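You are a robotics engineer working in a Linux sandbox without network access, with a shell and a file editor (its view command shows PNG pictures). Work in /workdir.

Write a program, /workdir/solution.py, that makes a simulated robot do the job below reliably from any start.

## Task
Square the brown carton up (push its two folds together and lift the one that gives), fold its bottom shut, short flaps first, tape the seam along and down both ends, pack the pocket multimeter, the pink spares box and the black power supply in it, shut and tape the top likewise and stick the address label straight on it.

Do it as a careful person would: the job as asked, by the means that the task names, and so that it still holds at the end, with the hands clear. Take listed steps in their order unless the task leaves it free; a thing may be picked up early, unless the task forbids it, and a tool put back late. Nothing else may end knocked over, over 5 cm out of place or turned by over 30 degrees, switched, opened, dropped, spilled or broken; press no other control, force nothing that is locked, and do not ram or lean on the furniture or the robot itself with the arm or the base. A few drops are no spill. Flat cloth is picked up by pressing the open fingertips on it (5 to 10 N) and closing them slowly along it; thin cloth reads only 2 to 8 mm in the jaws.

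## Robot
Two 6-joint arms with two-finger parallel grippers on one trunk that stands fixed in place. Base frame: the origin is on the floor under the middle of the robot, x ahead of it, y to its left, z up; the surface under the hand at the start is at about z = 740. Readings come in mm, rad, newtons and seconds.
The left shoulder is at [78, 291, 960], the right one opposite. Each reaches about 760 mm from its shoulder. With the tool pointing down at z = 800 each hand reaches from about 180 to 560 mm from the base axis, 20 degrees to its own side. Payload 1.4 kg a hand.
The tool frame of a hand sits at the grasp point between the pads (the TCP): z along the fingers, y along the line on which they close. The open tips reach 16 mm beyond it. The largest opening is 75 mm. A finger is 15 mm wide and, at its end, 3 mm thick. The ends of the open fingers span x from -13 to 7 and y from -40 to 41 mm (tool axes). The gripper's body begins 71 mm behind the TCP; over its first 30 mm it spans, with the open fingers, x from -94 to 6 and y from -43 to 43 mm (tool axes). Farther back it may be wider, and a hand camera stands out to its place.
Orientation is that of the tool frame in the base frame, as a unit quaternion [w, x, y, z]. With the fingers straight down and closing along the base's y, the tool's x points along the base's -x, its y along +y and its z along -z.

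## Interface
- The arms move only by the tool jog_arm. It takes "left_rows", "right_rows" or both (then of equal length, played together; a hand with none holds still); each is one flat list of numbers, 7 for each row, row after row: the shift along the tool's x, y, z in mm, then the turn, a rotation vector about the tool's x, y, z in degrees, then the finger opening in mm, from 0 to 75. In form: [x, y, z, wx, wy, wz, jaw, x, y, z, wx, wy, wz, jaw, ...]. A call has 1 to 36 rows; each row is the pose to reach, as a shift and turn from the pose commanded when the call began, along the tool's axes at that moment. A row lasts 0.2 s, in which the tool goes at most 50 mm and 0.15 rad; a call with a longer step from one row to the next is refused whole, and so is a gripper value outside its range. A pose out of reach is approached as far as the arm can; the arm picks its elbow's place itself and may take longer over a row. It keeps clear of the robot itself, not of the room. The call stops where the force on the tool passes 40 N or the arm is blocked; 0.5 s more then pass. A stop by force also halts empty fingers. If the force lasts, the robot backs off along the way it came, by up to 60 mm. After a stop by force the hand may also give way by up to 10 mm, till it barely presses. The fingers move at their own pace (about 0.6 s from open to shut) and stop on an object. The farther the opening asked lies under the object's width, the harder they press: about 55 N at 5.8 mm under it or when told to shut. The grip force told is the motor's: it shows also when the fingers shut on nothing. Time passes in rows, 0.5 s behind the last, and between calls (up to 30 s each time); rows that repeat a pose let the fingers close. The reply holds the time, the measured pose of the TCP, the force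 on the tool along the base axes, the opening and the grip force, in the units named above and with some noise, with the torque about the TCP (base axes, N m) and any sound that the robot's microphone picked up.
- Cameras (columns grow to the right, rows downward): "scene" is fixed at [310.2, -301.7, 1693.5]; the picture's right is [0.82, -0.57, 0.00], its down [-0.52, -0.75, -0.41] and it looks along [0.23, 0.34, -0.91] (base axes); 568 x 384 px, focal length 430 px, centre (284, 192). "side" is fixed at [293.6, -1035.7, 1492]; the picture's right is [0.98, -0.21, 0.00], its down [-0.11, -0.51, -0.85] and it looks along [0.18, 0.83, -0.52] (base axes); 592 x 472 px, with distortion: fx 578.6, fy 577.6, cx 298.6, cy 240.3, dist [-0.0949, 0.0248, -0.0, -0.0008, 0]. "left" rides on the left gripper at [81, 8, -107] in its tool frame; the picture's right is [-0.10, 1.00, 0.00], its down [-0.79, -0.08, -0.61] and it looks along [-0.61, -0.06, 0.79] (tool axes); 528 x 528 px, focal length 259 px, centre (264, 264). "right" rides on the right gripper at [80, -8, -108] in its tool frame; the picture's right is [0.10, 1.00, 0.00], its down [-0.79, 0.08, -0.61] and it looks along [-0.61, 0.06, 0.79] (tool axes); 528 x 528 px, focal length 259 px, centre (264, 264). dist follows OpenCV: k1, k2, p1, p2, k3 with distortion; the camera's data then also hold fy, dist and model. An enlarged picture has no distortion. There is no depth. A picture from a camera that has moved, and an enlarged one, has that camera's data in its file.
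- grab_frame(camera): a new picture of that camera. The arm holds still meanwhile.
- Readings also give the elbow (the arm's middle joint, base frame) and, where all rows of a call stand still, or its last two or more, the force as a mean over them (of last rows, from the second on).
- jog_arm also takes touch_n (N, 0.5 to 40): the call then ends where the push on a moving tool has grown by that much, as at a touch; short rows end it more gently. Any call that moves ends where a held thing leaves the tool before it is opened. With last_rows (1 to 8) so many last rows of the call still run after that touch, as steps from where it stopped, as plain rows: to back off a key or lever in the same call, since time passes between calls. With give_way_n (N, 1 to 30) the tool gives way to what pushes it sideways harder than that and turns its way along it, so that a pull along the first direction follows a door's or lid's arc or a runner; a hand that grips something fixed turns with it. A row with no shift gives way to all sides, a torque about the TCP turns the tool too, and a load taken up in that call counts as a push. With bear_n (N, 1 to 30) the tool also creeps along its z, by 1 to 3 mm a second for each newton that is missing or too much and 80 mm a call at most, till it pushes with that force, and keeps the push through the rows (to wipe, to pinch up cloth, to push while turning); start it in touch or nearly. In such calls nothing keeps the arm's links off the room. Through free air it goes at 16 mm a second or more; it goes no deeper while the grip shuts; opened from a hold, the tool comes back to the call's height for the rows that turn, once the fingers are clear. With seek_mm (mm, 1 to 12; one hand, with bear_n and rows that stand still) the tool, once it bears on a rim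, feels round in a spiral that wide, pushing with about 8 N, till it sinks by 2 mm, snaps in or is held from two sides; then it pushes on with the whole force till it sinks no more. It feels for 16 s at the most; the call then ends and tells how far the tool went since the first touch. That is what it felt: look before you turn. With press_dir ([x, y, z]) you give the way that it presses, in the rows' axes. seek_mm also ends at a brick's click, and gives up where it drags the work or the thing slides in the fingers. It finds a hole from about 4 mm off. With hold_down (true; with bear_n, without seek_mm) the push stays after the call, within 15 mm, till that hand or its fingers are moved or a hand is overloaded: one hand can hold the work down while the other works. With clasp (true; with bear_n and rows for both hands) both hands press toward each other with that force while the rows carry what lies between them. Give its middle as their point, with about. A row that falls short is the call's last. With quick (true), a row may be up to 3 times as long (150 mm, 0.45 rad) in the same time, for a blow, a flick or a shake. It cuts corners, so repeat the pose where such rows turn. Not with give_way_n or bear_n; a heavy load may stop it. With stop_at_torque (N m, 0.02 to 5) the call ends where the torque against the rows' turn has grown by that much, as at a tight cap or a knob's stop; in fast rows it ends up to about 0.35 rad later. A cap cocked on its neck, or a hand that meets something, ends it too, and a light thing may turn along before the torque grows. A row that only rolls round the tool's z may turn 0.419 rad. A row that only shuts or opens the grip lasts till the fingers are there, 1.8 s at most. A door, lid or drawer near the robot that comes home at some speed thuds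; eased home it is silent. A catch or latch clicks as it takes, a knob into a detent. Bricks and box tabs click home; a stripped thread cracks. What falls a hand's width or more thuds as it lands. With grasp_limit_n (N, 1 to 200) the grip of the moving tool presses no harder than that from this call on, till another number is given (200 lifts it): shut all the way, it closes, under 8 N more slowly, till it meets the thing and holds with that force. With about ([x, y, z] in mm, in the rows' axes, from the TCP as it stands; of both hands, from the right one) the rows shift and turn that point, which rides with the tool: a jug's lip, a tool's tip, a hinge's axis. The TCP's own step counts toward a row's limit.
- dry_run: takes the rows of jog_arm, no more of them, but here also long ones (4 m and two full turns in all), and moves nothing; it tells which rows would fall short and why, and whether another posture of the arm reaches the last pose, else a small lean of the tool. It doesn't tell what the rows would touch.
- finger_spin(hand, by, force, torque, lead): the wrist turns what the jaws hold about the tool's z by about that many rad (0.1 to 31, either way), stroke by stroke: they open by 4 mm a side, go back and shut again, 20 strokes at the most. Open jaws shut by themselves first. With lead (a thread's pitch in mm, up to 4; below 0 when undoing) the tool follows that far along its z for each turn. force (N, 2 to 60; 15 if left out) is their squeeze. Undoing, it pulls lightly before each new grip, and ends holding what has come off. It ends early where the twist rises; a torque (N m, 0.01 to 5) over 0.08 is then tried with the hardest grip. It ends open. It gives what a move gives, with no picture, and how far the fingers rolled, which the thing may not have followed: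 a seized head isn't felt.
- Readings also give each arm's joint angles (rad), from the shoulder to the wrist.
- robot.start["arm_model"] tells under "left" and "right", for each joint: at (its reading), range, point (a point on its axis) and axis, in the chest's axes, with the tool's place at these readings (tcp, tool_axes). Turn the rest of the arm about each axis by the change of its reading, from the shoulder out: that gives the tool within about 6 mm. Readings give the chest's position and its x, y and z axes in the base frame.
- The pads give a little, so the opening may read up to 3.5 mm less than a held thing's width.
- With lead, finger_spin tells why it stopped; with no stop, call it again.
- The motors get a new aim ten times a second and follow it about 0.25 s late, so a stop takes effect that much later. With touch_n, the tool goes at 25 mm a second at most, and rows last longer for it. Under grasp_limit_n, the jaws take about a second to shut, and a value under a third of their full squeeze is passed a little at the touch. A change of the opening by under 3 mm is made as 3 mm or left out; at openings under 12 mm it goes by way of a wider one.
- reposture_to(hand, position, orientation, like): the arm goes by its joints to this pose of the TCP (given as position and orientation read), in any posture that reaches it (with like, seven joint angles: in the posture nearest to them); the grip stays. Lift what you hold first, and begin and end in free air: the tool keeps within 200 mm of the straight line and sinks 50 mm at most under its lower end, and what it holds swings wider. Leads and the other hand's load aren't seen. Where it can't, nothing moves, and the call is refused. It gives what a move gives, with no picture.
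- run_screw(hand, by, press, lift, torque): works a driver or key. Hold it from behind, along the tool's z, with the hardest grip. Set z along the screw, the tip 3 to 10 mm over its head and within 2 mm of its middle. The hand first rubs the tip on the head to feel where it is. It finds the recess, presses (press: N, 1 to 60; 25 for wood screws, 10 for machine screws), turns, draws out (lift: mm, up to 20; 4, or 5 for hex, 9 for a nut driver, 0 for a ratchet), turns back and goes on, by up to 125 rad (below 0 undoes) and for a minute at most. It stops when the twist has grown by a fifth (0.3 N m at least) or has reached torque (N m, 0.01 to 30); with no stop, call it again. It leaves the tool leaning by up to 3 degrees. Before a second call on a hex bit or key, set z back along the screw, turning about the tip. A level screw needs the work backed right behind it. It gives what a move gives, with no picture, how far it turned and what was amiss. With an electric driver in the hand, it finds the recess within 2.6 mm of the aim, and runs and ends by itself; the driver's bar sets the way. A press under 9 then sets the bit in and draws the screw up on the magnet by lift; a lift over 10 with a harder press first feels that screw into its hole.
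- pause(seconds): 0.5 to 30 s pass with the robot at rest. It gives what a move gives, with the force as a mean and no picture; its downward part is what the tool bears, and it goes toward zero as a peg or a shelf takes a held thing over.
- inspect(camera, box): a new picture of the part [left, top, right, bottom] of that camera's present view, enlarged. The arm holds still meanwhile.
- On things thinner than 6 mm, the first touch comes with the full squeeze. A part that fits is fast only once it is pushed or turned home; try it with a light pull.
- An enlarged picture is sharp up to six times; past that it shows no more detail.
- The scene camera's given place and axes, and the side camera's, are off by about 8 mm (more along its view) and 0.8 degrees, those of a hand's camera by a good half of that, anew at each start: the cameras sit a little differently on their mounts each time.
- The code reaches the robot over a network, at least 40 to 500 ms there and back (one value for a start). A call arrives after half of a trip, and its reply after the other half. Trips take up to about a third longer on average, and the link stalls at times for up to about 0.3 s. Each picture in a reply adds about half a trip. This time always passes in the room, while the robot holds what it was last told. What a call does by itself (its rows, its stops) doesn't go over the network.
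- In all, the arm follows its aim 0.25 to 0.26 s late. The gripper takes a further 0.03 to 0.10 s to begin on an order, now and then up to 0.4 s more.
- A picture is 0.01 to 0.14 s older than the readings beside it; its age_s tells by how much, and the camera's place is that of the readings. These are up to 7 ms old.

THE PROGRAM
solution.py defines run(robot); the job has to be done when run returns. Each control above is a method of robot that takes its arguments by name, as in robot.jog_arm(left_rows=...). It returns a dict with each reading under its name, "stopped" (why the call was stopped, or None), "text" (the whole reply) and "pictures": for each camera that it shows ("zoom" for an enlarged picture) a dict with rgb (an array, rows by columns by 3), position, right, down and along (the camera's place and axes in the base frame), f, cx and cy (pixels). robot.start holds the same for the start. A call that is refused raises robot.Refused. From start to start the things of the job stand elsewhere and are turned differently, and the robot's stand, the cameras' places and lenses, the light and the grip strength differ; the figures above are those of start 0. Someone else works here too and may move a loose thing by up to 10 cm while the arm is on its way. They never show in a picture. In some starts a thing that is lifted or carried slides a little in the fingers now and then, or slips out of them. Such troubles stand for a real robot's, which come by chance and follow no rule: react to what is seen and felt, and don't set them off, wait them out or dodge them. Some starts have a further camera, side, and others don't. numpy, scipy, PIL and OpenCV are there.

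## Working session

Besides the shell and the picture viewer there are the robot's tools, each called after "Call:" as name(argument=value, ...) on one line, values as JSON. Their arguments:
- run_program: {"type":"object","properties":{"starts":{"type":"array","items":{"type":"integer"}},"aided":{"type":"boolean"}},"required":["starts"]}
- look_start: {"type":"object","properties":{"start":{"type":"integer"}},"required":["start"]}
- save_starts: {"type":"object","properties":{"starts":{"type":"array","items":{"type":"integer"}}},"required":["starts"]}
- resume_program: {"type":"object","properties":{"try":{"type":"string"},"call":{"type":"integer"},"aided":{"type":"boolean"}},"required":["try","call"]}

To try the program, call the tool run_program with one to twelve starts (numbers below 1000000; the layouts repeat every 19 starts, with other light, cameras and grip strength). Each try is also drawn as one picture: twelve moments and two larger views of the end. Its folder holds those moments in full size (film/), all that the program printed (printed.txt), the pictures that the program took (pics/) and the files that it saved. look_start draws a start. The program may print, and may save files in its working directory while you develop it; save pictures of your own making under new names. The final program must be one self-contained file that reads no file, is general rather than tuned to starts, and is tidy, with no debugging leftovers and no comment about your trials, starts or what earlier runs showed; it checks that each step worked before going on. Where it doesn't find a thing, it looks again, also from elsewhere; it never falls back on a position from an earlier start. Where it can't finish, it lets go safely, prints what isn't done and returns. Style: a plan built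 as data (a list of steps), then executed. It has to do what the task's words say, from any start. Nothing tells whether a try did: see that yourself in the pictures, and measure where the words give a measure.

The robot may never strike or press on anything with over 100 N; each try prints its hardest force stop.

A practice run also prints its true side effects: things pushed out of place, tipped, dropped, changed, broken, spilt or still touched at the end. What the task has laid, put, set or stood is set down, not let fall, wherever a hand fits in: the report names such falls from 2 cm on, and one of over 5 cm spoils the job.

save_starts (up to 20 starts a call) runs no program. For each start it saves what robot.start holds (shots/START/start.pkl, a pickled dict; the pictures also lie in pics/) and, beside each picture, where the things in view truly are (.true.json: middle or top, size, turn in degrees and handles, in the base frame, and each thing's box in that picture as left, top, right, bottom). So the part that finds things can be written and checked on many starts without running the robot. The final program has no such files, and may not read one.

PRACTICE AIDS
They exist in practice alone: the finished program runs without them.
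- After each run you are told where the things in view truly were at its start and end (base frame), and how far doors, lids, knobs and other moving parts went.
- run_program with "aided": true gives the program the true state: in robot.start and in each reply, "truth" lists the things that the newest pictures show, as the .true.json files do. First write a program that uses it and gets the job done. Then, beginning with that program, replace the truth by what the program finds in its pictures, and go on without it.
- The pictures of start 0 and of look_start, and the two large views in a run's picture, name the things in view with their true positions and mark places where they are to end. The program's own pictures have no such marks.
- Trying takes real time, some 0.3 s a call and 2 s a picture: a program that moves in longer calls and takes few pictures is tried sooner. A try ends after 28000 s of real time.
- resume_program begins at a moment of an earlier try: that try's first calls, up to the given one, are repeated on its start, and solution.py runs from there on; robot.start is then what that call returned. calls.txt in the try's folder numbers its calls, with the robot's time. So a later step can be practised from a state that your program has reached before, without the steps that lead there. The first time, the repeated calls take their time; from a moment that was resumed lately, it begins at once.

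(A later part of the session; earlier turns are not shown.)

```bash
cd /workdir && sed -n 1,400p src/steps.py
```

```text
def pointing(p, toward, lean):
    """Fingers that lean from straight down toward a level direction, with the camera behind them."""
    return Pose(p, frame(toward * sin(lean) - UP * cos(lean), x=-toward * cos(lean) - UP * sin(lean)))


def outward(side, p):
    return unit((p - shoulder(side)) * vec(1, 1, 0))


def upright_as_can_be(hand, p, rise=100):
    poses = [pointing(p, outward(hand.side, p), lean) for lean in range(0, 70, 5)]
    return next((g for g in poses if min(hand.reach(g), hand.reach(g + UP * rise)) > 0.35), poses[-1])


def slack(key):
    """The same key without any push."""
    return {k: v * 0 if k.endswith("_push") else v for k, v in key.items()}


def park(job, *sides):
    for side in sides:
        hand, place = job.rig.hands[side], vec(300, 380 if side == "left" else -480, 1010)
        if norm(hand.goal.p - place) > 5:
            job.rig.travel(side, upright_as_can_be(hand, place, 0))


def raised(key, height):
    return {side: key[side] + UP * height for side in SIDES if side in key}


def fence(x, y, z, radius):
    return np.vstack([string_of_balls(a, b, radius, 22) for a, b in loop(rectangle(x, y, z))])


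def fold_tips(place):
    """The closed fingertips of both hands, on the table beside the two folds of the flat carton."""
    return {"left": place @ Pose((-123, 0, 0), frame((sin(35), 0, -cos(35)), x=(0, -1, 0)) @ rot((0, 1, 0), -20)),
            "right": place @ Pose((274, -5, 0), frame((-sin(20), 0, -cos(20)), x=(0, -1, 0)) @ rot((0, 1, 0), -12))}


FLAT_RIM = fence(370, 248, 8, 2) + (75, 0, 0, 0)
FLAT_ROOM = np.vstack([FLAT_RIM] + [carried_along(tip @ TIP.inv(), hand_balls(side, 0)) for side, tip in fold_tips(ORIGIN).items()])
WORK_ROOM = np.vstack([fence(LONG, WIDE + 25, 20, 35), string_of_balls((-250, -10, 75), (220, -10, 75), 60)])


def flat_place(job, *but):
    """Where the flat carton is handy to both arms, with room for the hands at its folds and a free way there."""
    now, others = job.places[FLAT], job.rig.things(FLAT, "table", *but)
    spots = [level((x, y, TABLE), yaw) for x in range(int(max(340, job.edge + 75)), 500, 15)
             for y in range(-260, -60, 12) for yaw in range(-110, -60, 10)]

    def merit(spot):
        tips = fold_tips(spot)
        reach = min(job.left.reach(tips["left"] + spot.R @ vec(85, 0, 173)), *(job.right.reach(tips["right"] + UP * h) for h in (0, 90)))
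        handy = -abs(spot.p[0] - 400) / 12 - abs(spot.p[1] + 140) / 20 - abs(bearing(spot.R[:, 0]) + 85) / 6
        return min(clearance(carried_along(spot, FLAT_ROOM), others), 20) + 100 * min(reach, 0.3) + handy + 4 * (spot is now)

    at_first = min(clearance(carried_along(now, FLAT_RIM), others), 8)
    free = lambda spot: all(clearance(carried_along(now.toward(spot, k / 5), FLAT_RIM), others) > at_first - 6 for k in range(1, 5))
    return next(filter(free, sorted(spots + [now], key=merit, reverse=True)))


def share_out_table(job):
    """Choose where the carton is to be worked on, askew, so that both hands get at its ends, and what has to stay free for that.
    On its bottom it is lower, and has to be turned farther for the hand with the gun to keep clear of the robot's stand."""
    fixed = job.rig.things(*ITEMS, FLAT, GUN, "table")
    spots = [level((x, y, TABLE), -50) for x in range(int(max(405, job.edge + 110)), 520, 10) for y in range(-190, -100, 10)]
    first = max(spots, key=lambda s: min(clearance(carried_along(s, WORK_ROOM), fixed), 10) - norm(s.p[:2] - (415, -165)) / 6)
    x = max(first.p[0], 425)
    job.work = {ON_FLAPS: first, ON_BOTTOM: level((x, first.p[1], TABLE), min(-50, (x - 465) / 4 - 50))}
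    now, flat = job.places[FLAT], flat_place(job, *ITEMS)
    job.kept_free = np.vstack([*(carried_along(place, WORK_ROOM) for place in job.work.values()),
                               carried_along(first, fence(LONG, 2 * FLAP + HIGH, 20, 20)),
                               carried_along(flat, FLAT_ROOM + (0, 0, 0, 15)), carried_along(now.toward(flat, 0.5), FLAT_RIM)])


def grip_room(hand, name, tcp):
    """How comfortably (1: just enough) the hand gets to this grip on a thing and up from it."""
    poses = [p @ hand.tool for p in (tcp, tcp + UP * 80)]
    room = min(hand.reach(p) for p in poses) / 0.15
    return room if room < 0.5 else min([room] + [hand.room(p, HOLDS[name].opening, but=(name, "table"), alone=True) / 8 for p in poses])


def pick_up(job, hand, name, grip):
    rig, side, hold = job.rig, hand.side, HOLDS[name]

    def keys():
        tcp = job.places[name] @ grip
        if grip_room(hand, name, tcp) < 0.5:
            raise Trouble(f"the {name} has been moved")
        return [{side: tcp + UP * h, side + "_jaw": hold.opening, "speed": v} for h, v in ((80, 100), (40, 100), (0, 25))]

    park(job, hand.other.side)
    hand.use(ORIGIN)
    _, above, down = job.approach(keys, functools.partial(job.see, name))
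    job.doubted.add(name)
    rig.move(above, rest=0)
    rig.move(down, touch_n=15)
    rig.grip(side, 0, grasp_limit_n=hold.force)
    note("took", name, hand.width)
    if abs(hand.width - hold.width) > 8:
        raise Trouble(f"the {name} is not in the fingers")
    job.hold(hand, name, grip)
    rig.move({side: hand.goal + UP * 70}, speed=90)
    job.see_held(hand)


def release(job, hand, opening):
    """Open the fingers where they are; the thing stays behind."""
    place = hand.pose @ HOLDS[hand.held].point.inv()
    hand.held = hand.carried = None
    hand.use(ORIGIN)
    job.rig.go({hand.side: hand.goal}, {hand.side + "_jaw": opening, "rows": 4}, rest=0)
    return place


def put_down(job, hand, place):
    rig, name = job.rig, hand.held
    rest = place @ HOLDS[name].point
    park(job, hand.other.side)
    rig.travel(hand.side, rest + UP * 70)
    job.see_held(hand)
    rig.move({hand.side: rest + UP * 50}, {hand.side: rest + UP * 15}, {hand.side: rest, "speed": 35}, speed=100)
    release(job, hand, HOLDS[name].opening)
    rig.move({hand.side: hand.goal + UP * 80}, speed=100)
    hand.use(TIP)
    job.know(name, place)
    job.see(name, hand.side)


def shift(job, name, ways, spots, *tests):
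    """Move a thing to the first of some places that passes a test, the first test if can be, by a roomy way (hand, grip) to hold it.
    Tells whether there was such a place."""
    others, holds = job.rig.things(name, "table"), HOLDS[name].balls
    spots = [s for s in spots if clearance(carried_along(s, holds), others) > 20]
    ways = [(grip_room(hand, name, job.places[name] @ grip), hand, grip) for hand, grip in ways]
    for least, most in ((1.5, math.inf), (1.0, 1.5), (0.6, 1.0)):
        fair = [(hand, grip) for room, hand, grip in ways if least < room <= most]
        fair = fair[::1 + len(fair) // 20]
        for good, spot in itertools.product(tests, spots if fair else ()):
            if any(hand.reach(spot @ grip @ hand.tool) > 0.2 for hand, grip in fair) and good(spot):
                for hand, grip in fair:
                    if grip_room(hand, name, spot @ grip) > 1.3:
                        pick_up(job, hand, name, grip)
                        put_down(job, hand, spot)
                        return True
    return False


def spots_near(job, name, ys, yaws):
    """Places on the table, the nearest to where a thing is first."""
    now = job.places[name]
    spots = [level((x, y, TABLE), yaw) for x in range(int(job.edge) + 60, 660, 25) for y in range(*ys, 25) for yaw in yaws]
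    return sorted(spots, key=lambda s: norm(s.p - now.p) + abs(wrap(bearing(s.R[:, 0]) - bearing(now.R[:, 0]))) / 2)


def aside(job, name, place):
    return clearance(job.kept_free, [b.at(place) for b in BODIES[name]])


def item_grip(name, lean, along=0, tilt=0, turn=0):
    """The TCP in an item's axes, with the fingertips just clear of the table."""
    height = 5 + 16 * cos(lean) + 8 * sin(abs(lean)) + (ITEMS[name][1] / 2 + 10) * sin(abs(tilt))
    axes = rot((1, 0, 0), tilt) @ frame((sin(lean), 0, -cos(lean)), x=(-1, 0, 0))
    return level((0, 0, 0), turn) @ Pose((along, -16 * axes[1, 2], height), axes)


def item_ways(job, name, tilts, leans, alongs=(0,)):
    return [(hand, item_grip(name, lean, along, tilt, turn)) for along in alongs for tilt in tilts for lean in leans
            for turn in (0, 180) for hand in (job.left, job.right)]


def shift_item(job, name, *tests):
    ways = item_ways(job, name, (0, 6, -6, 12, -12), (0, 15, -15, 30, -30, 45, -45, 58, -58), (0, 22, -22))
    return shift(job, name, ways, spots_near(job, name, (-440, int(job.brink) - 50), range(0, 360, 20)), *tests)


def make_room(job):
    """Move the items aside that lie in the way of the work and, if that can be done, those that the carton would be in the way of."""
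    carton = Carton(job.work[ON_BOTTOM], ON_BOTTOM).boxes()

    def fine(name, ways, margin, place):
        return aside(job, name, place) > margin and any(
            grip_room(hand, name, place @ grip) > 1.4 + margin / 30 and clearance(hand.balls(place @ grip @ hand.tool, 75), carton) > 12
            for hand, grip in ways)

    for name in sorted(ITEMS, key=lambda name: abs(job.places[name].p[0] - 450)):
        upright, packing = item_ways(job, name, (0,), (0, 20, -20, 40, -40)), [(job.right, g) for g in packing_grips(name)]
        if not fine(name, item_ways(job, name, (0, 12, -12), range(-45, 46, 15)), 0, job.places[name]):
            tests = [functools.partial(fine, name, ways, margin) for ways, margin in ((packing, 15), (upright, 15), (upright, 4))]
            if not shift_item(job, name, *tests) and aside(job, name, job.places[name]) < -10:
                raise Trouble(f"there is no other place for the {name}")
    job.tidy = True


def handle_grip(lean=10, camera=1, tilt=0):
    """The TCP in the gun's axes; for taping, the camera is on the side of its nose."""
    return Pose(HANDLE, rot((1, 0, 0), tilt) @ frame((sin(lean), 0, -cos(lean)), x=(camera, 0, 0)))


def shift_gun(job, spots, good):
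    ways = [(job.right, handle_grip(lean, -1, tilt)) for tilt in (0, 6, -6, 12, -12) for lean in (10, 20, 30, 40, 50)]
    if not shift(job, GUN, ways, spots, good):
        raise Trouble("the tape gun is out of reach")


def gun_is_ready(job, place, margin=0):
    return grip_room(job.right, GUN, place @ handle_grip()) > 1 + margin / 20 and aside(job, GUN, place) > margin


def lay_gun_ready(job):
    """Turn the gun so that the right hand can take it the way it has to for taping."""
    if not gun_is_ready(job, job.places[GUN]):
        shift_gun(job, spots_near(job, GUN, (-640, -350), range(0, 100, 10)), lambda spot: gun_is_ready(job, spot, 15))


def gun_is_back(job):
    return max(np.divide(job.places[GUN].gap(job.gun_home), (32, 15))) < 1


def return_gun(job):
    shift_gun(job, [job.gun_home + vec(x, y, 0) for x, y in ((0, 0), (-15, 0), (0, -15), (0, 15), (-20, 15), (-20, -15))], bool)


def slide_flat_carton(job):
    rig = job.rig

    def tips(place):
        return {hand.side: upright_as_can_be(hand, place @ vec(x, 0, 10)) for hand, x in ((job.left, -55), (job.right, 190))}

    if flat_place(job) is job.places[FLAT]:
        return
    _, on = job.approach(lambda: [raised(tips(job.places[FLAT]), 110), tips(job.places[FLAT])], functools.partial(job.see, FLAT))
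    start, end = job.places[FLAT], flat_place(job)
    job.doubted.add(FLAT)
    rig.move(raised(on, 15), {**raised(on, -5), "speed": 40}, speed=120)
    for part in (0, 0.5, 1, 1):
        key = tips(start.toward(end, part))
        key = {s: Pose((*key[s].p[:2], rig.hands[s].pose.p[2]), key[s].R) for s in SIDES}
        rig.move({**key, "left_push": -UP * 4, "right_push": -UP * 4}, speed=60, rest=1)
        for hand in rig.hands.values() if part else ():
            hand.trim(UP)
    note("drag")
    rig.let_go(*SIDES)
    rig.move(raised(key, 110), speed=120)
    job.know(FLAT, end)
    job.see(FLAT, *SIDES)


def square_up(job):
    """Push the two folds together, lift the right one as it gives, and bend on so far that the carton springs back square."""
    rig, left, right = job.rig, job.left, job.right
    slide_flat_carton(job)
    _, tips = job.approach(lambda: [raised(fold_tips(job.places[FLAT]), h) for h in (90, 0)], functools.partial(job.see, FLAT))
    job.doubted.add(FLAT)
    place, height = job.places[FLAT], 9.5 + (0, 2, -2)[job.attempt % 3]
    u = place.R[:, 0]
    rig.move(raised(tips, 20), {**raised(tips, -4), "speed": 30}, speed=120)
    note("table", left.pose.p[2], right.pose.p[2])
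    tips = {s: Pose((*tips[s].p[:2], rig.hands[s].pose.p[2]), tips[s].R) for s in SIDES}
    rig.move({"left": tips["left"], "left_push": -UP * 3, "right": tips["right"] + UP * (height + 3.5)}, {"right": tips["right"] + UP * height}, speed=30)
    right.trim()
    rig.move({"right": right.goal - u * 32}, speed=30)
    rig.move({**{h.side: Pose(h.pose.p, h.goal.R) for h in (left, right)}, "right_push": -u * 6, "left_push": u * 5 - UP * 3})
    note("between", norm(right.pose.p - left.pose.p), right.pose.p[2] - left.pose.p[2])
    first = {s: Pose(rig.hands[s].pose.p, tips[s].R) for s in SIDES}

    def key(opened, rocked, force):
        """The carton is opened so far, and rocked up by so much about its lower right corner."""
        a = first["left"] + (u * (1 - cos(rocked)) + UP * sin(rocked)) * LONG
        b = first["right"] + (u * (cos(opened - rocked) - cos(2)) + UP * (sin(opened - rocked) - sin(2))) * WIDE
        push = unit(b.p - a.p) * force
        return {"left": a, "right": b, "left_push": push - UP * 3 * (opened < 40), "right_push": -push}

    rig.move(key(2, 0, 10), speed=70)
    span = norm(right.pose.p - left.pose.p)
    for force in (11, 14, 17, 20):
        rig.move(key(30, 0, force), speed=60, rest=3)
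        note("open", force)
        gave = norm(right.pose.p - left.pose.p) < span - 7
        if gave:
            rig.move(key(50, 0, 13), key(65, 0, 10), key(80, 0, 8), key(95, 10, 8), key(110, 25, 8), key(125, 40, 8), key(137, 52, 8), speed=70)
            rig.pause(25)
            note("far")
            rig.move(key(125, 37, 6), key(110, 20, 3), key(95, 5, 1), key(90, 0, 0), speed=70)
            break
    rig.let_go(*SIDES)
    rig.move({"left": left.goal - u * 8 + UP * 40, "right": right.goal + u * 30 + UP * 15}, speed=80)
    if not gave:
        raise Trouble("the fold did not give")
    job.know_carton(lying(place, ON_FLAPS))
    job.see_carton(*SIDES, afresh=True)
    if abs(job.box.skew) > 15:
        raise Trouble("the carton is not square")


def stand_up(job):
    """Pinch the upper long flap of the lying carton and swing the carton onto its lower end, at the work place."""
    rig, hand = job.rig, job.left
    pinch = Pose((-20, CARD / 2, 56), frame((sin(45), 0, -cos(45)), x=(-cos(45), 0, -sin(45))))
    back = Pose((0, 0, -70))

    def keys():
        box = job.box
        flat = box.flap("far") @ pinch
        ways = [(flat.turned(-box.u, tilt), flat.turned(-box.u, tilt, box.pose @ vec(0, -WIDE / 2, 0))) for tilt in (15, 20, 25, 30, 35)]
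        entry, tipped = next((w for w in ways if hand.room(w[0] @ back, 45, alone=True) > 15 and hand.reach(w[0]) > 0.3), ways[-1])
        return [{"left": entry @ back, "left_jaw": 45}, {"left": entry}, {"left": tipped, "left_jaw": 0}]

    park(job, "right")
    hand.use(ORIGIN)
    _, entry, tipped = job.approach(keys, job.see_carton)
    rig.move(entry, speed=80)
    rig.move(tipped, speed=50, rest=5, grasp_limit_n=20)
    note("pinch", hand.width)
    box = job.box
    start, end = box.flap("far"), Carton(job.work[box.rim], box.rim).flap("far")
    middle = start.toward(end, 0.53)
    middle.p[2] = TABLE + math.hypot(box.rim, WIDE) + 14
    del rig.world["carton"]
    rig.move({"left": middle @ pinch}, {"left": end.turned(end.R[:, 0], 15) @ pinch + UP * 45}, {"left": end @ pinch + UP * 15}, speed=80, turn=25)
    rig.move({"left": end @ pinch - UP * 2}, speed=30)
    note("down", hand.width)
    rig.move({"left": end @ pinch}, {"left_jaw": 30, "rows": 3}, {"left": end @ pinch @ Pose((0, 0, -80))}, speed=80)
    hand.use(TIP)
    job.know_carton(Carton(job.work[box.rim], box.rim, box.skew))
    job.see_carton(*SIDES, afresh=True)


# How a hand pushes a flap: the place on it (along and off its crease), the force, the hand's lean and tilt, and its opening.
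Push = collections.namedtuple("Push", "flap along radius force lean tilt jaw", defaults=(0, 0))


def flap_keys(job, pushes, stages):
    """Keys by which the fingertips of both hands follow their flaps from outside; a stage is the two flaps' angles."""
    keys, box = [], job.box
    for stage, gap in [((0, 0), 45), ((0, 0), 12)] + [(stage, 3) for stage in stages]:
        key, angles = {}, {push.flap: max(angle, box.folded[push.flap]) for push, angle in zip(pushes, stage)}
        for side, s, push in zip(SIDES, (1, -1), pushes):
            angle = angles[push.flap]
            face = box.flap(push.flap, angle)
            want = pointing(face @ vec(push.along, CARD + gap, push.radius), box.u * s, min(push.lean, 168 - angle)).turned(box.u, push.tilt)
            key[side] = job.rig.hands[side].ease(want, push.jaw, near=keys[-1][side] if keys else None, carton=box.bent(**angles).boxes())
            key[side + "_push"] = -face.R[:, 1] * push.force * min(1, (angle - box.folded[push.flap]) / 28)
            key[side + "_jaw"] = push.jaw
        keys.append(key)
    return keys


def fold(job, keys, name, lag):
    """Follow two flaps; give up if they keep a hand back by more than lag."""
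    for part in (keys[1:4], keys[4:6], keys[6:8], keys[8:]):
        job.rig.move(*part, speed=65, rest=1)
        note("fold")
        if part[-1] is not keys[-1] and max(norm(job.left.miss), norm(job.right.miss)) > lag:
            raise Trouble(f"the {name} flaps are caught")


def fold_short_flaps(job):
    """Both at once, along the carton's longer diagonal to bring it square, and far past flat, as they spring back."""
    rig = job.rig
    stages = [(angle, angle) for angle in (10, 25, 45, 65, 85, 105, 120, 135, 143)]
    keys = job.approach(lambda: flap_keys(job, [Push(name, -1.4 * job.box.skew, 56, 4.0, 33) for name in SIDES], stages), job.follow_carton)
    fold(job, keys, "short", 16)
    rig.pause(12)
    rig.move(*[slack(k) for k in keys[-2:4:-1]], speed=100)
    job.know_carton(Carton(job.box.pose, job.box.rim, left=89, right=88))
    job.see_carton(*SIDES, afresh=True)
    if min(job.box.folded["left"], job.box.folded["right"]) < 70:
        raise Trouble("a short flap still stands up")


def tuck_far_flap(job):
    """The long flaps would catch on short ones that stand proud: keep those down, and bend the far flap over them."""
    rig = job.rig
    pinch = Pose((-78, CARD / 2, 45), frame((sin(65), 0, -cos(65)), x=(-cos(65), 0, -sin(65))))
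    back = Pose((0, 0, -70))

    def keys():
        tips, jaws = pointing(job.box.at(0, -34, -9), job.box.t, 22), job.box.flap("far") @ pinch
        return [{"left": jaws @ back, "left_jaw": 30, "right": tips + UP * 110, "right_jaw": 75},
                {"left": jaws, "right": tips + UP * 35}, {"right": tips, "speed": 40}]

    above, beside, down = job.approach(keys, job.follow_carton)
    bent = lambda angle: job.box.flap("far", angle) @ pinch
    rig.move(beside, down, {"left_jaw": 0, "rows": 5}, speed=80, grasp_limit_n=25)
    note("held", job.left.width)
    rig.move(*[{"left": bent(angle), "left_push": -UP * 3} for angle in (20, 45, 66)], turn=20, rest=25)
    note("tucked")
    rig.move({"left": bent(37), "left_push": UP * 0}, {"left_jaw": 22, "rows": 3}, {"left": bent(37) @ back, "right": above["right"]}, speed=90)
    job.know_carton(job.box.bent(far=36, left=89, right=89))
    job.see_carton(*SIDES, afresh=True)
    if job.box.folded["far"] < 12:
        raise Trouble("the far flap did not bend")


def fold_long_flaps(job):
    """One finger of the left hand lays the far flap flat; the other then backs the far wall while the right hand folds the near flap."""
    rig, far, near = job.rig, Push("far", -14, 44, 7.6, 48, -22, 62), Push("near", -14, 52, 7.6, 48)
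    stages = ((50, 4), (62, 6), (76, 6), (90, 6), (90, 22), (90, 45), (90, 65), (90, 80), (90, 92))
```

```bash
cd /workdir && sed -n 400,770p src/steps.py
```

```text
    stages = ((50, 4), (62, 6), (76, 6), (90, 6), (90, 22), (90, 45), (90, 65), (90, 80), (90, 92))
    job.left.use(TIP + vec(0, -far.jaw / 2, 0))
    keys = job.approach(lambda: flap_keys(job, (far, near), stages), job.follow_carton)
    t = job.box.t
    for key in keys[5:]:
        key["left"], key["left_push"] = key["left"] - t * 10 * (key is not keys[5]), -t * (key["right_push"] @ t) - UP * 11
    fold(job, keys, "long", 24)
    rig.pause(10)
    rig.move(*[{"left": a["left"], "right": b["right"], "left_push": UP * 0, "right_push": UP * 0} for a, b in zip(keys[4:1:-1], keys[9:6:-1])],
             raised({"left": keys[2]["left"], "right": keys[7]["right"]}, 25), speed=80)
    job.left.use(TIP)
    job.know_carton(job.box.bent(near=52, far=52))
    job.see_carton(*SIDES, afresh=True)
    if min(job.box.folded["near"], job.box.folded["far"]) < 40:
        raise Trouble("a long flap still stands up")


def hold_flaps(job):
    """Press both long flaps flat with the left hand's open fingers, near the left end."""
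    def key(angle, gap, force):
        box = job.box
        _, y, z = box.pose.inv() @ (box.flap("far", angle) @ vec(0, CARD + gap, 56))
        return {"left": pointing(box.pose @ vec(-70, 0, z), box.u, 45), "left_jaw": 2 * y - 3, "left_push": -UP * force}

    job.approach(lambda: [{**key(44, 8, 0), **raised(key(44, 8, 0), 40)}], job.follow_carton)
    job.rig.move(key(44, 8, 0), key(52, 2, 0), key(64, 2, 6), key(80, 2, 12), key(90, 2, 15), speed=40)
    job.know_carton(job.box.bent(**dict.fromkeys(job.box.folded, 90)))


def hold_aside(job, passing):
    """Take the left hand off the seam and let it steady the carton from the far side, clear of the roller's passing poses."""
    rig, box, hand = job.rig, job.box, job.left
    swept, others = np.vstack([job.right.balls(pose) for pose in passing]), rig.things("carton", "table")
    holds = [Pose(box.at(x, 57, CARD), rot(fingers, roll) @ frame(fingers, x=-box.u)) for x in (-80, -55) for roll in (-45, -20, 10)
             for fingers in (unit(box.u * a - box.t * b - UP) for a in (0.6, 0.9, 1.2) for b in (0.7, 1.0))]
    hold = max(holds, key=lambda pose: min(hand.reach(pose) / 0.25, apart(hand.balls(pose, 0), swept) / 15,
                                           clearance(hand.balls(pose, 0), others) / 12))
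    rig.move({"left": hand.goal + UP * 8, "left_push": UP * 0}, {"left": hand.goal + UP * 35 - box.u * 15}, speed=60)
    rig.travel("left", hold + UP * 35, 0)
    rig.move({"left": hold - UP * 3}, {"left_push": -UP * 19}, speed=50)


def roller_at(box, x, z, tilt):
    """The roller's pose in the plane of the seam; at tilt 0 the gun's nose points down, at more toward the carton's left."""
    return Pose(box.at(x, 0, z), frame(-box.t, x=-UP * cos(tilt) - box.u * sin(tilt)))


def tape(job):
    """One strip: up the right end, along the seam and down the left end."""
    rig, gun = job.rig, job.right
    wall, top, leg = LONG / 2 + CARD + 12, CARD + 12, -46 if job.taped else -51

    def key(x, z, tilt, push=(0, 0)):
        return {"right": roller_at(job.box, x, z, tilt), "right_push": job.box.u * push[0] + UP * push[1]}

    def roll(*keys):
        rig.move(*keys, speed=40, rest=1)
        x, y, z = job.box.pose.inv() @ gun.pose.p - UP * job.box.rim
        note("tape", vec(x, y, z))
        return x, z

    lay_gun_ready(job)
    pick_up(job, gun, GUN, handle_grip())
    rig.travel("right", roller_at(job.box, wall + 50, 20, 12))
    hold_flaps(job)
    job.see_held(gun)
    roll(key(wall + 30, leg, 12), key(wall + 8, leg, 12))
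    roll(key(wall - 4, leg, 12), key(wall - 4, leg, 12, (-5, 0)))
    roll(key(wall - 4, -16, 12, (-5, 0.7)), key(wall - 4, -5, 12, (-4, 1)))
    roll(key(wall, 0, 12, (-1, 1)), key(wall - 3, top, 10, (-0.5, 0.5)), key(104, top + 5, 8))
    for _ in range(3):
        if norm(gun.miss) > 4:
            gun.trim()
            roll(key(104, top + 5, 8))
    roll(key(104, top - 2, 8), key(104, top - 2, 8, (0, -8)))
    gun.bias = np.zeros(6)
    roll(key(85, top, 3, (-1.3, -9)))
    roll(key(55, top, -5, (-1.3, -9)), key(10, top, -10, (-1.3, -9)))
    hold_aside(job, [key(*k)["right"] for k in ((15, top, -10), (-45, top, -28), (-90, top, -50), (-wall, top, -58), (-wall, leg, -58))])
    _, on_top = roll(key(-45, top, -28, (-1.5, -9)), key(-90, top, -50, (-1.5, -7)))
    for x in range(-98, -190, -7):
        if roll(key(x, top, -58, (-1.5, -7)))[1] < on_top - 10:
            break
    roll(key(2 - wall, -8, -58), key(2 - wall, -8, -58, (6.5, 0)))
    roll(key(2 - wall, leg, -58, (6.5, 0)))
    roll(key(-wall - 15, leg - 2, -50), key(-wall - 30, leg - 4, -30), key(-wall - 80, leg - 4, -20))
    rig.move({"left": job.left.goal + UP * 10, "left_push": UP * 0}, {"left": job.left.goal @ Pose((0, 0, -60))}, speed=80)
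    park(job, "left")
    rig.move({"right": gun.goal + UP * 110}, speed=120)
    put_down(job, gun, job.places[GUN])
    check_tape(job)
    job.taped.add(job.box.rim)


def check_tape(job):
    """Each hand looks at its end of the carton: there has to be tape all along the seam and down both ends."""
    seen = collections.defaultdict(list)
    for _ in range(3):
        for side, s, askew in zip(SIDES, (-1, 1), ((-35, 35), (-62, -30))):
            job.step_back(side, job.box.at(s * LONG / 2, 0, -20), 240, (35, 65), bearing(-s * job.box.u) + vec(*askew))
        job.see_carton(*SIDES)
        box = job.box
        parts = {"seam": ([box.at(x, 0, CARD) for x in range(-98, 99, 14)], UP),
                 **{side + " end": ([box.at(s * (LONG / 2 + CARD + 3), 0, z) for z in (-14, -23, -32)], s * box.u) for side, s in zip(SIDES, (-1, 1))}}
        for view, (name, (points, outward)) in itertools.product([job.snapshot(side) for side in SIDES], parts.items()):
            seen[name].append(tape_shows(view, box, np.array(points), outward))
        best = {name: np.fmax.reduce(rows) for name, rows in seen.items()}
        note("orange", *(v * 10 for v in best.values()))
        if all(np.all(v > 0.14) for v in best.values()):
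            return
    for name, v in best.items():
        if np.any(v < 0.14):
            raise Trouble(f"there is tape missing on the {name}")


def clasp_keys(job, stages):
    """Keys for the closed fingertips of both hands at the carton's end walls; a stage is (carton, point on its axis, gap, force)."""
    keys = []
    for box, point, gap, force in stages:
        key = {}
        for side, s in zip(SIDES, (1, -1)):
            want = pointing(point - box.u * s * (LONG / 2 + CARD + max(gap, 2)), box.u * s, 66)
            want = job.rig.hands[side].ease(want, 0, near=keys[-1][side] if keys else None, carton=box.boxes())
            key[side], key[side + "_push"] = want - box.u * s * min(gap - 2, 0), box.u * s * force
        keys.append(key)
    return keys


def slide_carton(job):
    """Clasp the standing carton by its ends and slide it to the work place."""
    stage = lambda box, gap, force: (box, box.at(0, 0, -40), gap, force)
    job.approach(lambda: clasp_keys(job, [stage(job.box, 40, 0)]), job.see_carton)
    box = job.box
    moved = lambda part: box.moved(box.pose.toward(job.work[box.rim], part))
    keys = clasp_keys(job, [stage(box, 15, 0), stage(box, -4, 0), *(stage(moved(k / 4), -4, 6) for k in range(5)),
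                            stage(moved(1), 0, 0), stage(moved(1), 30, 0)])
    job.rig.move(*keys[:-2], speed=40, turn=15)
    for hand in (job.left, job.right):
        hand.trim(moved(1).u)
    job.rig.move(keys[-3], rest=3)
    note("slid")
    job.left.bias = job.right.bias = np.zeros(6)
    job.rig.move(*keys[-2:], speed=60)
    job.know_carton(moved(1))
    job.see_carton(*SIDES, afresh=True)


def lay_down(job):
    """Clasp the carton off its middle and lift it: it swings between the fingertips, and is set down with its taped end away."""
    rig, clasp, others = job.rig, vec(0, -40, 113), job.rig.things("carton", "table")
    job.approach(lambda: clasp_keys(job, [(job.box, job.box.pose @ clasp, 40, 0)]), job.follow_carton)
    box, work = job.box, job.work[ON_BOTTOM]
    outline = np.vstack([fence(LONG, HIGH + FLAP, z, 4) - (0, FLAP / 2, 0, 0) for z in (10, 80, 160)])
    spots = [level(work @ vec(0, ahead, 0), yaw) for ahead in range(0, 71, 10) for yaw in (-50, -56, -62, -68)]
    end = lying(max(spots, key=lambda s: min(clearance(carried_along(s, outline), others), 20) - abs(s.p[0] - 470) / 8
                    - abs(bearing(s.R[:, 0]) + 62) / 3), ON_BOTTOM)
    first, last = box.pose @ clasp, end.pose @ vec(0, -clasp[1], ON_BOTTOM + FLAP - clasp[2])

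    def stage(part, height, gap=-4, force=8):
        point = (first + (last - first) * part) * vec(1, 1, 0) + UP * (TABLE + height)
        return box.moved(box.place.toward(end.place, part)), point, gap, force

    keys = clasp_keys(job, [stage(0, 113, 15, 0), stage(0, 113, -4, 0), stage(0, 113), stage(0.15, 140), stage(0.35, 170), stage(0.5, 180),
                            stage(0.75, 150), stage(1, 117), stage(1, 117, 0, 0), stage(1, 120, 30, 0)])
    for part in (keys[:3], keys[3:4], keys[4:6], keys[6:8], keys[8:]):
        rig.move(*part, speed=50, turn=20, rest=3)
        note("roll")
    job.know_carton(end)
    job.see_carton(*SIDES, afresh=True, or_else=[Carton(end.place, ON_BOTTOM)])


# Where an item goes on the carton's floor, how it is gripped for that, and how far the hand tilts to fit in between the flaps.
Slot = collections.namedtuple("Slot", "x y lean along tilt")
SLOTS = {METER: Slot(3, 7, 0, 0, 11), SPARES: Slot(-38, 31, -8, 26, 19), SUPPLY: Slot(58, 31, 32, 0, 18)}


def packing_grips(name):
    return [item_grip(name, SLOTS[name].lean, SLOTS[name].along, turn=turn) for turn in (0, 180)]


def packing_grip(job, name, place):
    return max(((grip_room(job.right, name, place @ g), g) for g in packing_grips(name)), key=lambda g: g[0])


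def over_floor(job, x, y, z, tilt):
    return job.box.pose @ Pose((x, y, 2 * CARD + z), rot((1, 0, 0), tilt))


def look_inside(job, name):
    """Look down into the carton for an item; tells whether it is to be seen there."""
    job.approach(lambda: [{"right": over_floor(job, 8, 0, 205, 10) @ pointing(UP * 0, vec(1, 0, 0), -8), "right_jaw": 75}], job.see_carton)
    place = job.box.place
    others = job.box.boxes() + [INSIDE_LOOKS[n].at(place @ p).boxes[0] for n, p in job.packed.items() if n != name]
    sighting = locate([job.snapshot("right")], INSIDE_LOOKS[name], place @ job.packed.get(name, ORIGIN), 90, 90, others)
    if sighting.sure:
        job.packed[name] = place.inv() @ sighting.found
        job.doubted.discard(name)
        note("inside", job.packed[name].p[:2], bearing(job.packed[name].R[:, 0]))
    return sighting.sure


def pack(job, name):
    """The right hand lays an item on the carton's floor; if need be, the item is first brought to where that hand gets at it."""
    rig, hand, slot, width = job.rig, job.right, SLOTS[name], ITEMS[name][1]
    if packing_grip(job, name, job.places[name])[0] < 1:
        if not shift_item(job, name, *(lambda spot, least=least: packing_grip(job, name, spot)[0] > least for least in (1.8, 1.3))):
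            raise Trouble(f"the {name} is out of reach")
    grip = packing_grip(job, name, job.places[name])[1]
    pick_up(job, hand, name, grip)
    turn = level((0, 0, 0), 0 if grip.R[0, 0] < 0 else 180)
    key = lambda height: {"right": over_floor(job, slot.x, slot.y, height + width / 2 * sin(slot.tilt), slot.tilt) @ turn}
    job.approach(lambda: [key(190)], job.follow_carton)
    job.see_held(hand)
    if max(np.divide(grip.gap(hand.tool.inv()), (14, 12))) > 1:
        raise Trouble(f"the {name} has slid in the fingers")
    rig.move(key(180), key(55), speed=70)
    note("in")
    if norm(hand.miss) > 10:
        raise Trouble("the hand is caught in the carton")
    rig.go(key(2), touch_n=15)
    note("down", hand.width)
    if not job.still_holds(hand):
        raise Trouble(f"the {name} has slipped out of the fingers")
    release(job, hand, width + 8)
    rig.move({"right": hand.goal + UP * 185}, speed=90)
    note("out")
    hand.use(TIP)
    job.packed[name] = Pose((slot.x, slot.y, 0))
    job.doubted.discard(name)
    look_inside(job, name)


def meter_is_aside(job):
    place = job.packed[METER]
    return len(job.packed) > 1 or max((place @ rectangle(*ITEMS[METER]))[:, 1]) < -9


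def push_meter_aside(job):
    """The hand gets down only in the far half of the carton: push the multimeter to the near wall, at last by opening the fingers."""
    def keys():
        y = np.clip(job.packed[METER].p[1], -30, 10)
        stages = ((y + 44, 195, 0), (y + 44, 11, 0), (10, 11, 0), *((10, 11, jaw) for jaw in (14, 26, 38, 48)), (12, 195, 30))
        return [{"right": over_floor(job, 3, y, z, 9 + y / 4) @ pointing(UP * 0, vec(1, 0, 0), 0), "right_jaw": jaw, "rows": 2}
                for y, z, jaw in stages]

    _, down, *pushes, out = job.approach(keys, job.follow_carton)
    job.rig.move(down, speed=70)
    note("beside")
    job.rig.move(*pushes, speed=25)
    note("pushed")
    job.rig.move(out, speed=90)
    if not look_inside(job, METER):
        raise Trouble("the multimeter is not to be seen in the carton")


def label_grip(swing, camera):
    """The fingertips in the label's axes, above and below the end that stands out from the feeder."""
    return PINCH @ level((0, 0, 0), swing) @ Pose((0, 0, 0), frame((0, 1, 0), x=(camera, 0, 0)))


def label_place(box):
    """Where the label's pinched end belongs: it lies along the seam, on the far flap."""
    return Pose(box.at(PINCH.p[1], 31, CARD), frame(UP, y=box.u))


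def laying(box, slope, pitch):
    """The label's pinched end, pitched down, while its free end is at its place; the line between them has this slope."""
    return (label_place(box) + box.u * (97 - 95.5 * cos(slope)) + UP * 95.5 * sin(slope)).turned(box.t, pitch)


def laying_pitch(job, tool):
    """The least pitch at which the left hand can lay the label that it holds at this point, or None."""
    hand = job.left
    for pitch in range(25, 51, 5):
        poses = [laying(job.box, slope, pitch) @ tool.inv() @ hand.tool + UP * 25 * (slope > 40) for slope in (pitch / 5 + 4, 60)]
        if all(hand.reach(p) > 0.17 and clearance(arm_balls("left", p @ hand.tool.inv(), 0), job.rig.things()) > 6 for p in poses):
            return pitch


def take_label(job):
    rig, hand, tools = job.rig, job.left, []

    def keys():
        place, ways = job.places[LABEL], itertools.product(range(15, 71, 5), range(-45, 31, 15), (-1, 1))
        for pitch, swing, camera in sorted(ways, key=lambda way: way[0] + abs(way[1]) / 2):
            tips, jaw = place @ label_grip(swing, camera).turned((-1, 0, 0), pitch), 18 + pitch / 2
            shifts = (0, 18 - 18 * cos(pitch), 18 * sin(pitch)), (0, 10, 45), (0, 0, 120)
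            poses = [tips @ Pose((0, 0, -45)), tips, *(tips + place.R @ shift for shift in shifts)]
            tools.append(TIP @ label_grip(swing, camera).inv() @ PINCH)
            if all(hand.reach(p) > 0.17 and hand.room(p, jaw, but=(LABEL,), alone=True) > 8 for p in poses) and laying_pitch(job, tools[-1]):
                note("way", pitch, swing, camera, laying_pitch(job, tools[-1]))
                return [{"left": p, "left_jaw": jaw * (k < 2)} for k, p in enumerate(poses)]
        raise Trouble("the label is out of reach")

    _, around, shut, *peeled = job.approach(keys, lambda _: job.see(LABEL, "right", afresh=True))
    job.doubted.add(LABEL)
    rig.move(around, speed=40, rest=0)
    rig.move(shut, speed=20, rest=5, grasp_limit_n=HOLDS[LABEL].force)
    note("pinched", hand.width)
    park(job, "right")
    rig.move(*peeled, speed=40)
    rig.world["feeder"] = rig.world[LABEL][:1]
    job.hold(hand, LABEL, PINCH @ tools[-1].inv())
    job.doubted.discard(LABEL)


def dab(job, along, across=0, jaw=0, tilt=0):
    """Keys by which the right hand presses straight down on the label; rubbing would drag the carton along."""
    hand, box = job.right, job.box
    poses = [pointing(label_place(box) @ vec(across, along, 2), box.t, lean).turned(box.t, tilt) for lean in range(0, 40, 5)]
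    pose = next((p for p in poses if hand.reach(p + UP * 60) > 0.25), poses[-1])
    return [{"right": pose + UP * 12, "right_jaw": jaw}, {"right": pose - UP * 4, "speed": 40},
            {"right_push": -UP * 8, "rows": 2}, {"rows": 4}, {"right_push": UP * 0, "rows": 2}, {"right": pose + UP * 12}]


def lay_label(job):
    """Set the label's free end down first and lay the rest after it; the right hand holds it while the left slips out."""
    rig, hand = job.rig, job.left

    def keys():
        pitch = laying_pitch(job, hand.tool) or 40
        way = [laying(job.box, slope, pitch) for slope in np.linspace(pitch + 18, pitch / 5, 6)]
        return [{"left": pose} for pose in (way[0] + UP * 30, *way)]

    def see(_):
        job.step_back("right", hand.goal @ vec(0, 50, -30), 260, (15, 45))
        job.see_label_held()
        return job.see_carton("right")

    _, above, *down = job.approach(keys, see)
    far, middle = dab(job, 80, tilt=15), dab(job, 47, tilt=15)
    rig.travel("right", far[0]["right"] + UP * 40 + job.box.u * 20, 0)
    rig.move(above, speed=50)
    hand.trim()
    rig.move(*down, speed=30)
    note("laid")
    rig.move(*far, *middle[:4], speed=70)
    note("pressed")
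    dsnap("pressed")
    hand.held = hand.carried = None
    job.labelled = 1
    rig.move({"left": hand.goal + UP * 6, "left_jaw": 14, "rows": 4}, {"left": hand.goal @ Pose((0, -60, 6))}, speed=25)
    hand.use(TIP)
    rig.move(*middle[4:], speed=70)
    note("away")


def press_label(job):
    """Press the label down, along its middle and its edges, and see that it lies flat and straight."""
    park(job, "left")
    job.approach(lambda: [raised(dab(job, 40)[0], 70)], job.see_carton)
    for across in (0, -26, 26):
        job.rig.move(*(key for along in (78, 40, 2) for key in dab(job, along, across, 18)), speed=70)
        note("dabbed")
    for side in SIDES:
        job.step_back(side, job.box.at(), 270, (30, 50))
    job.see_carton(*SIDES)
    place = label_place(job.box)
    sighting, bends = locate_label([job.snapshot(side) for side in SIDES], place, 0)
    note("label", sighting.edges * 100, (place.inv() @ sighting.found).p, np.degrees(rotvec(place.R.T @ sighting.found.R)), bends)
    if not sighting.sure or max(np.abs(bends)) > 6 or max(np.divide(place.gap(sighting.found), (15, 6))) > 1:
        raise Trouble("the label does not lie flat and straight")
    job.labelled = 2
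```

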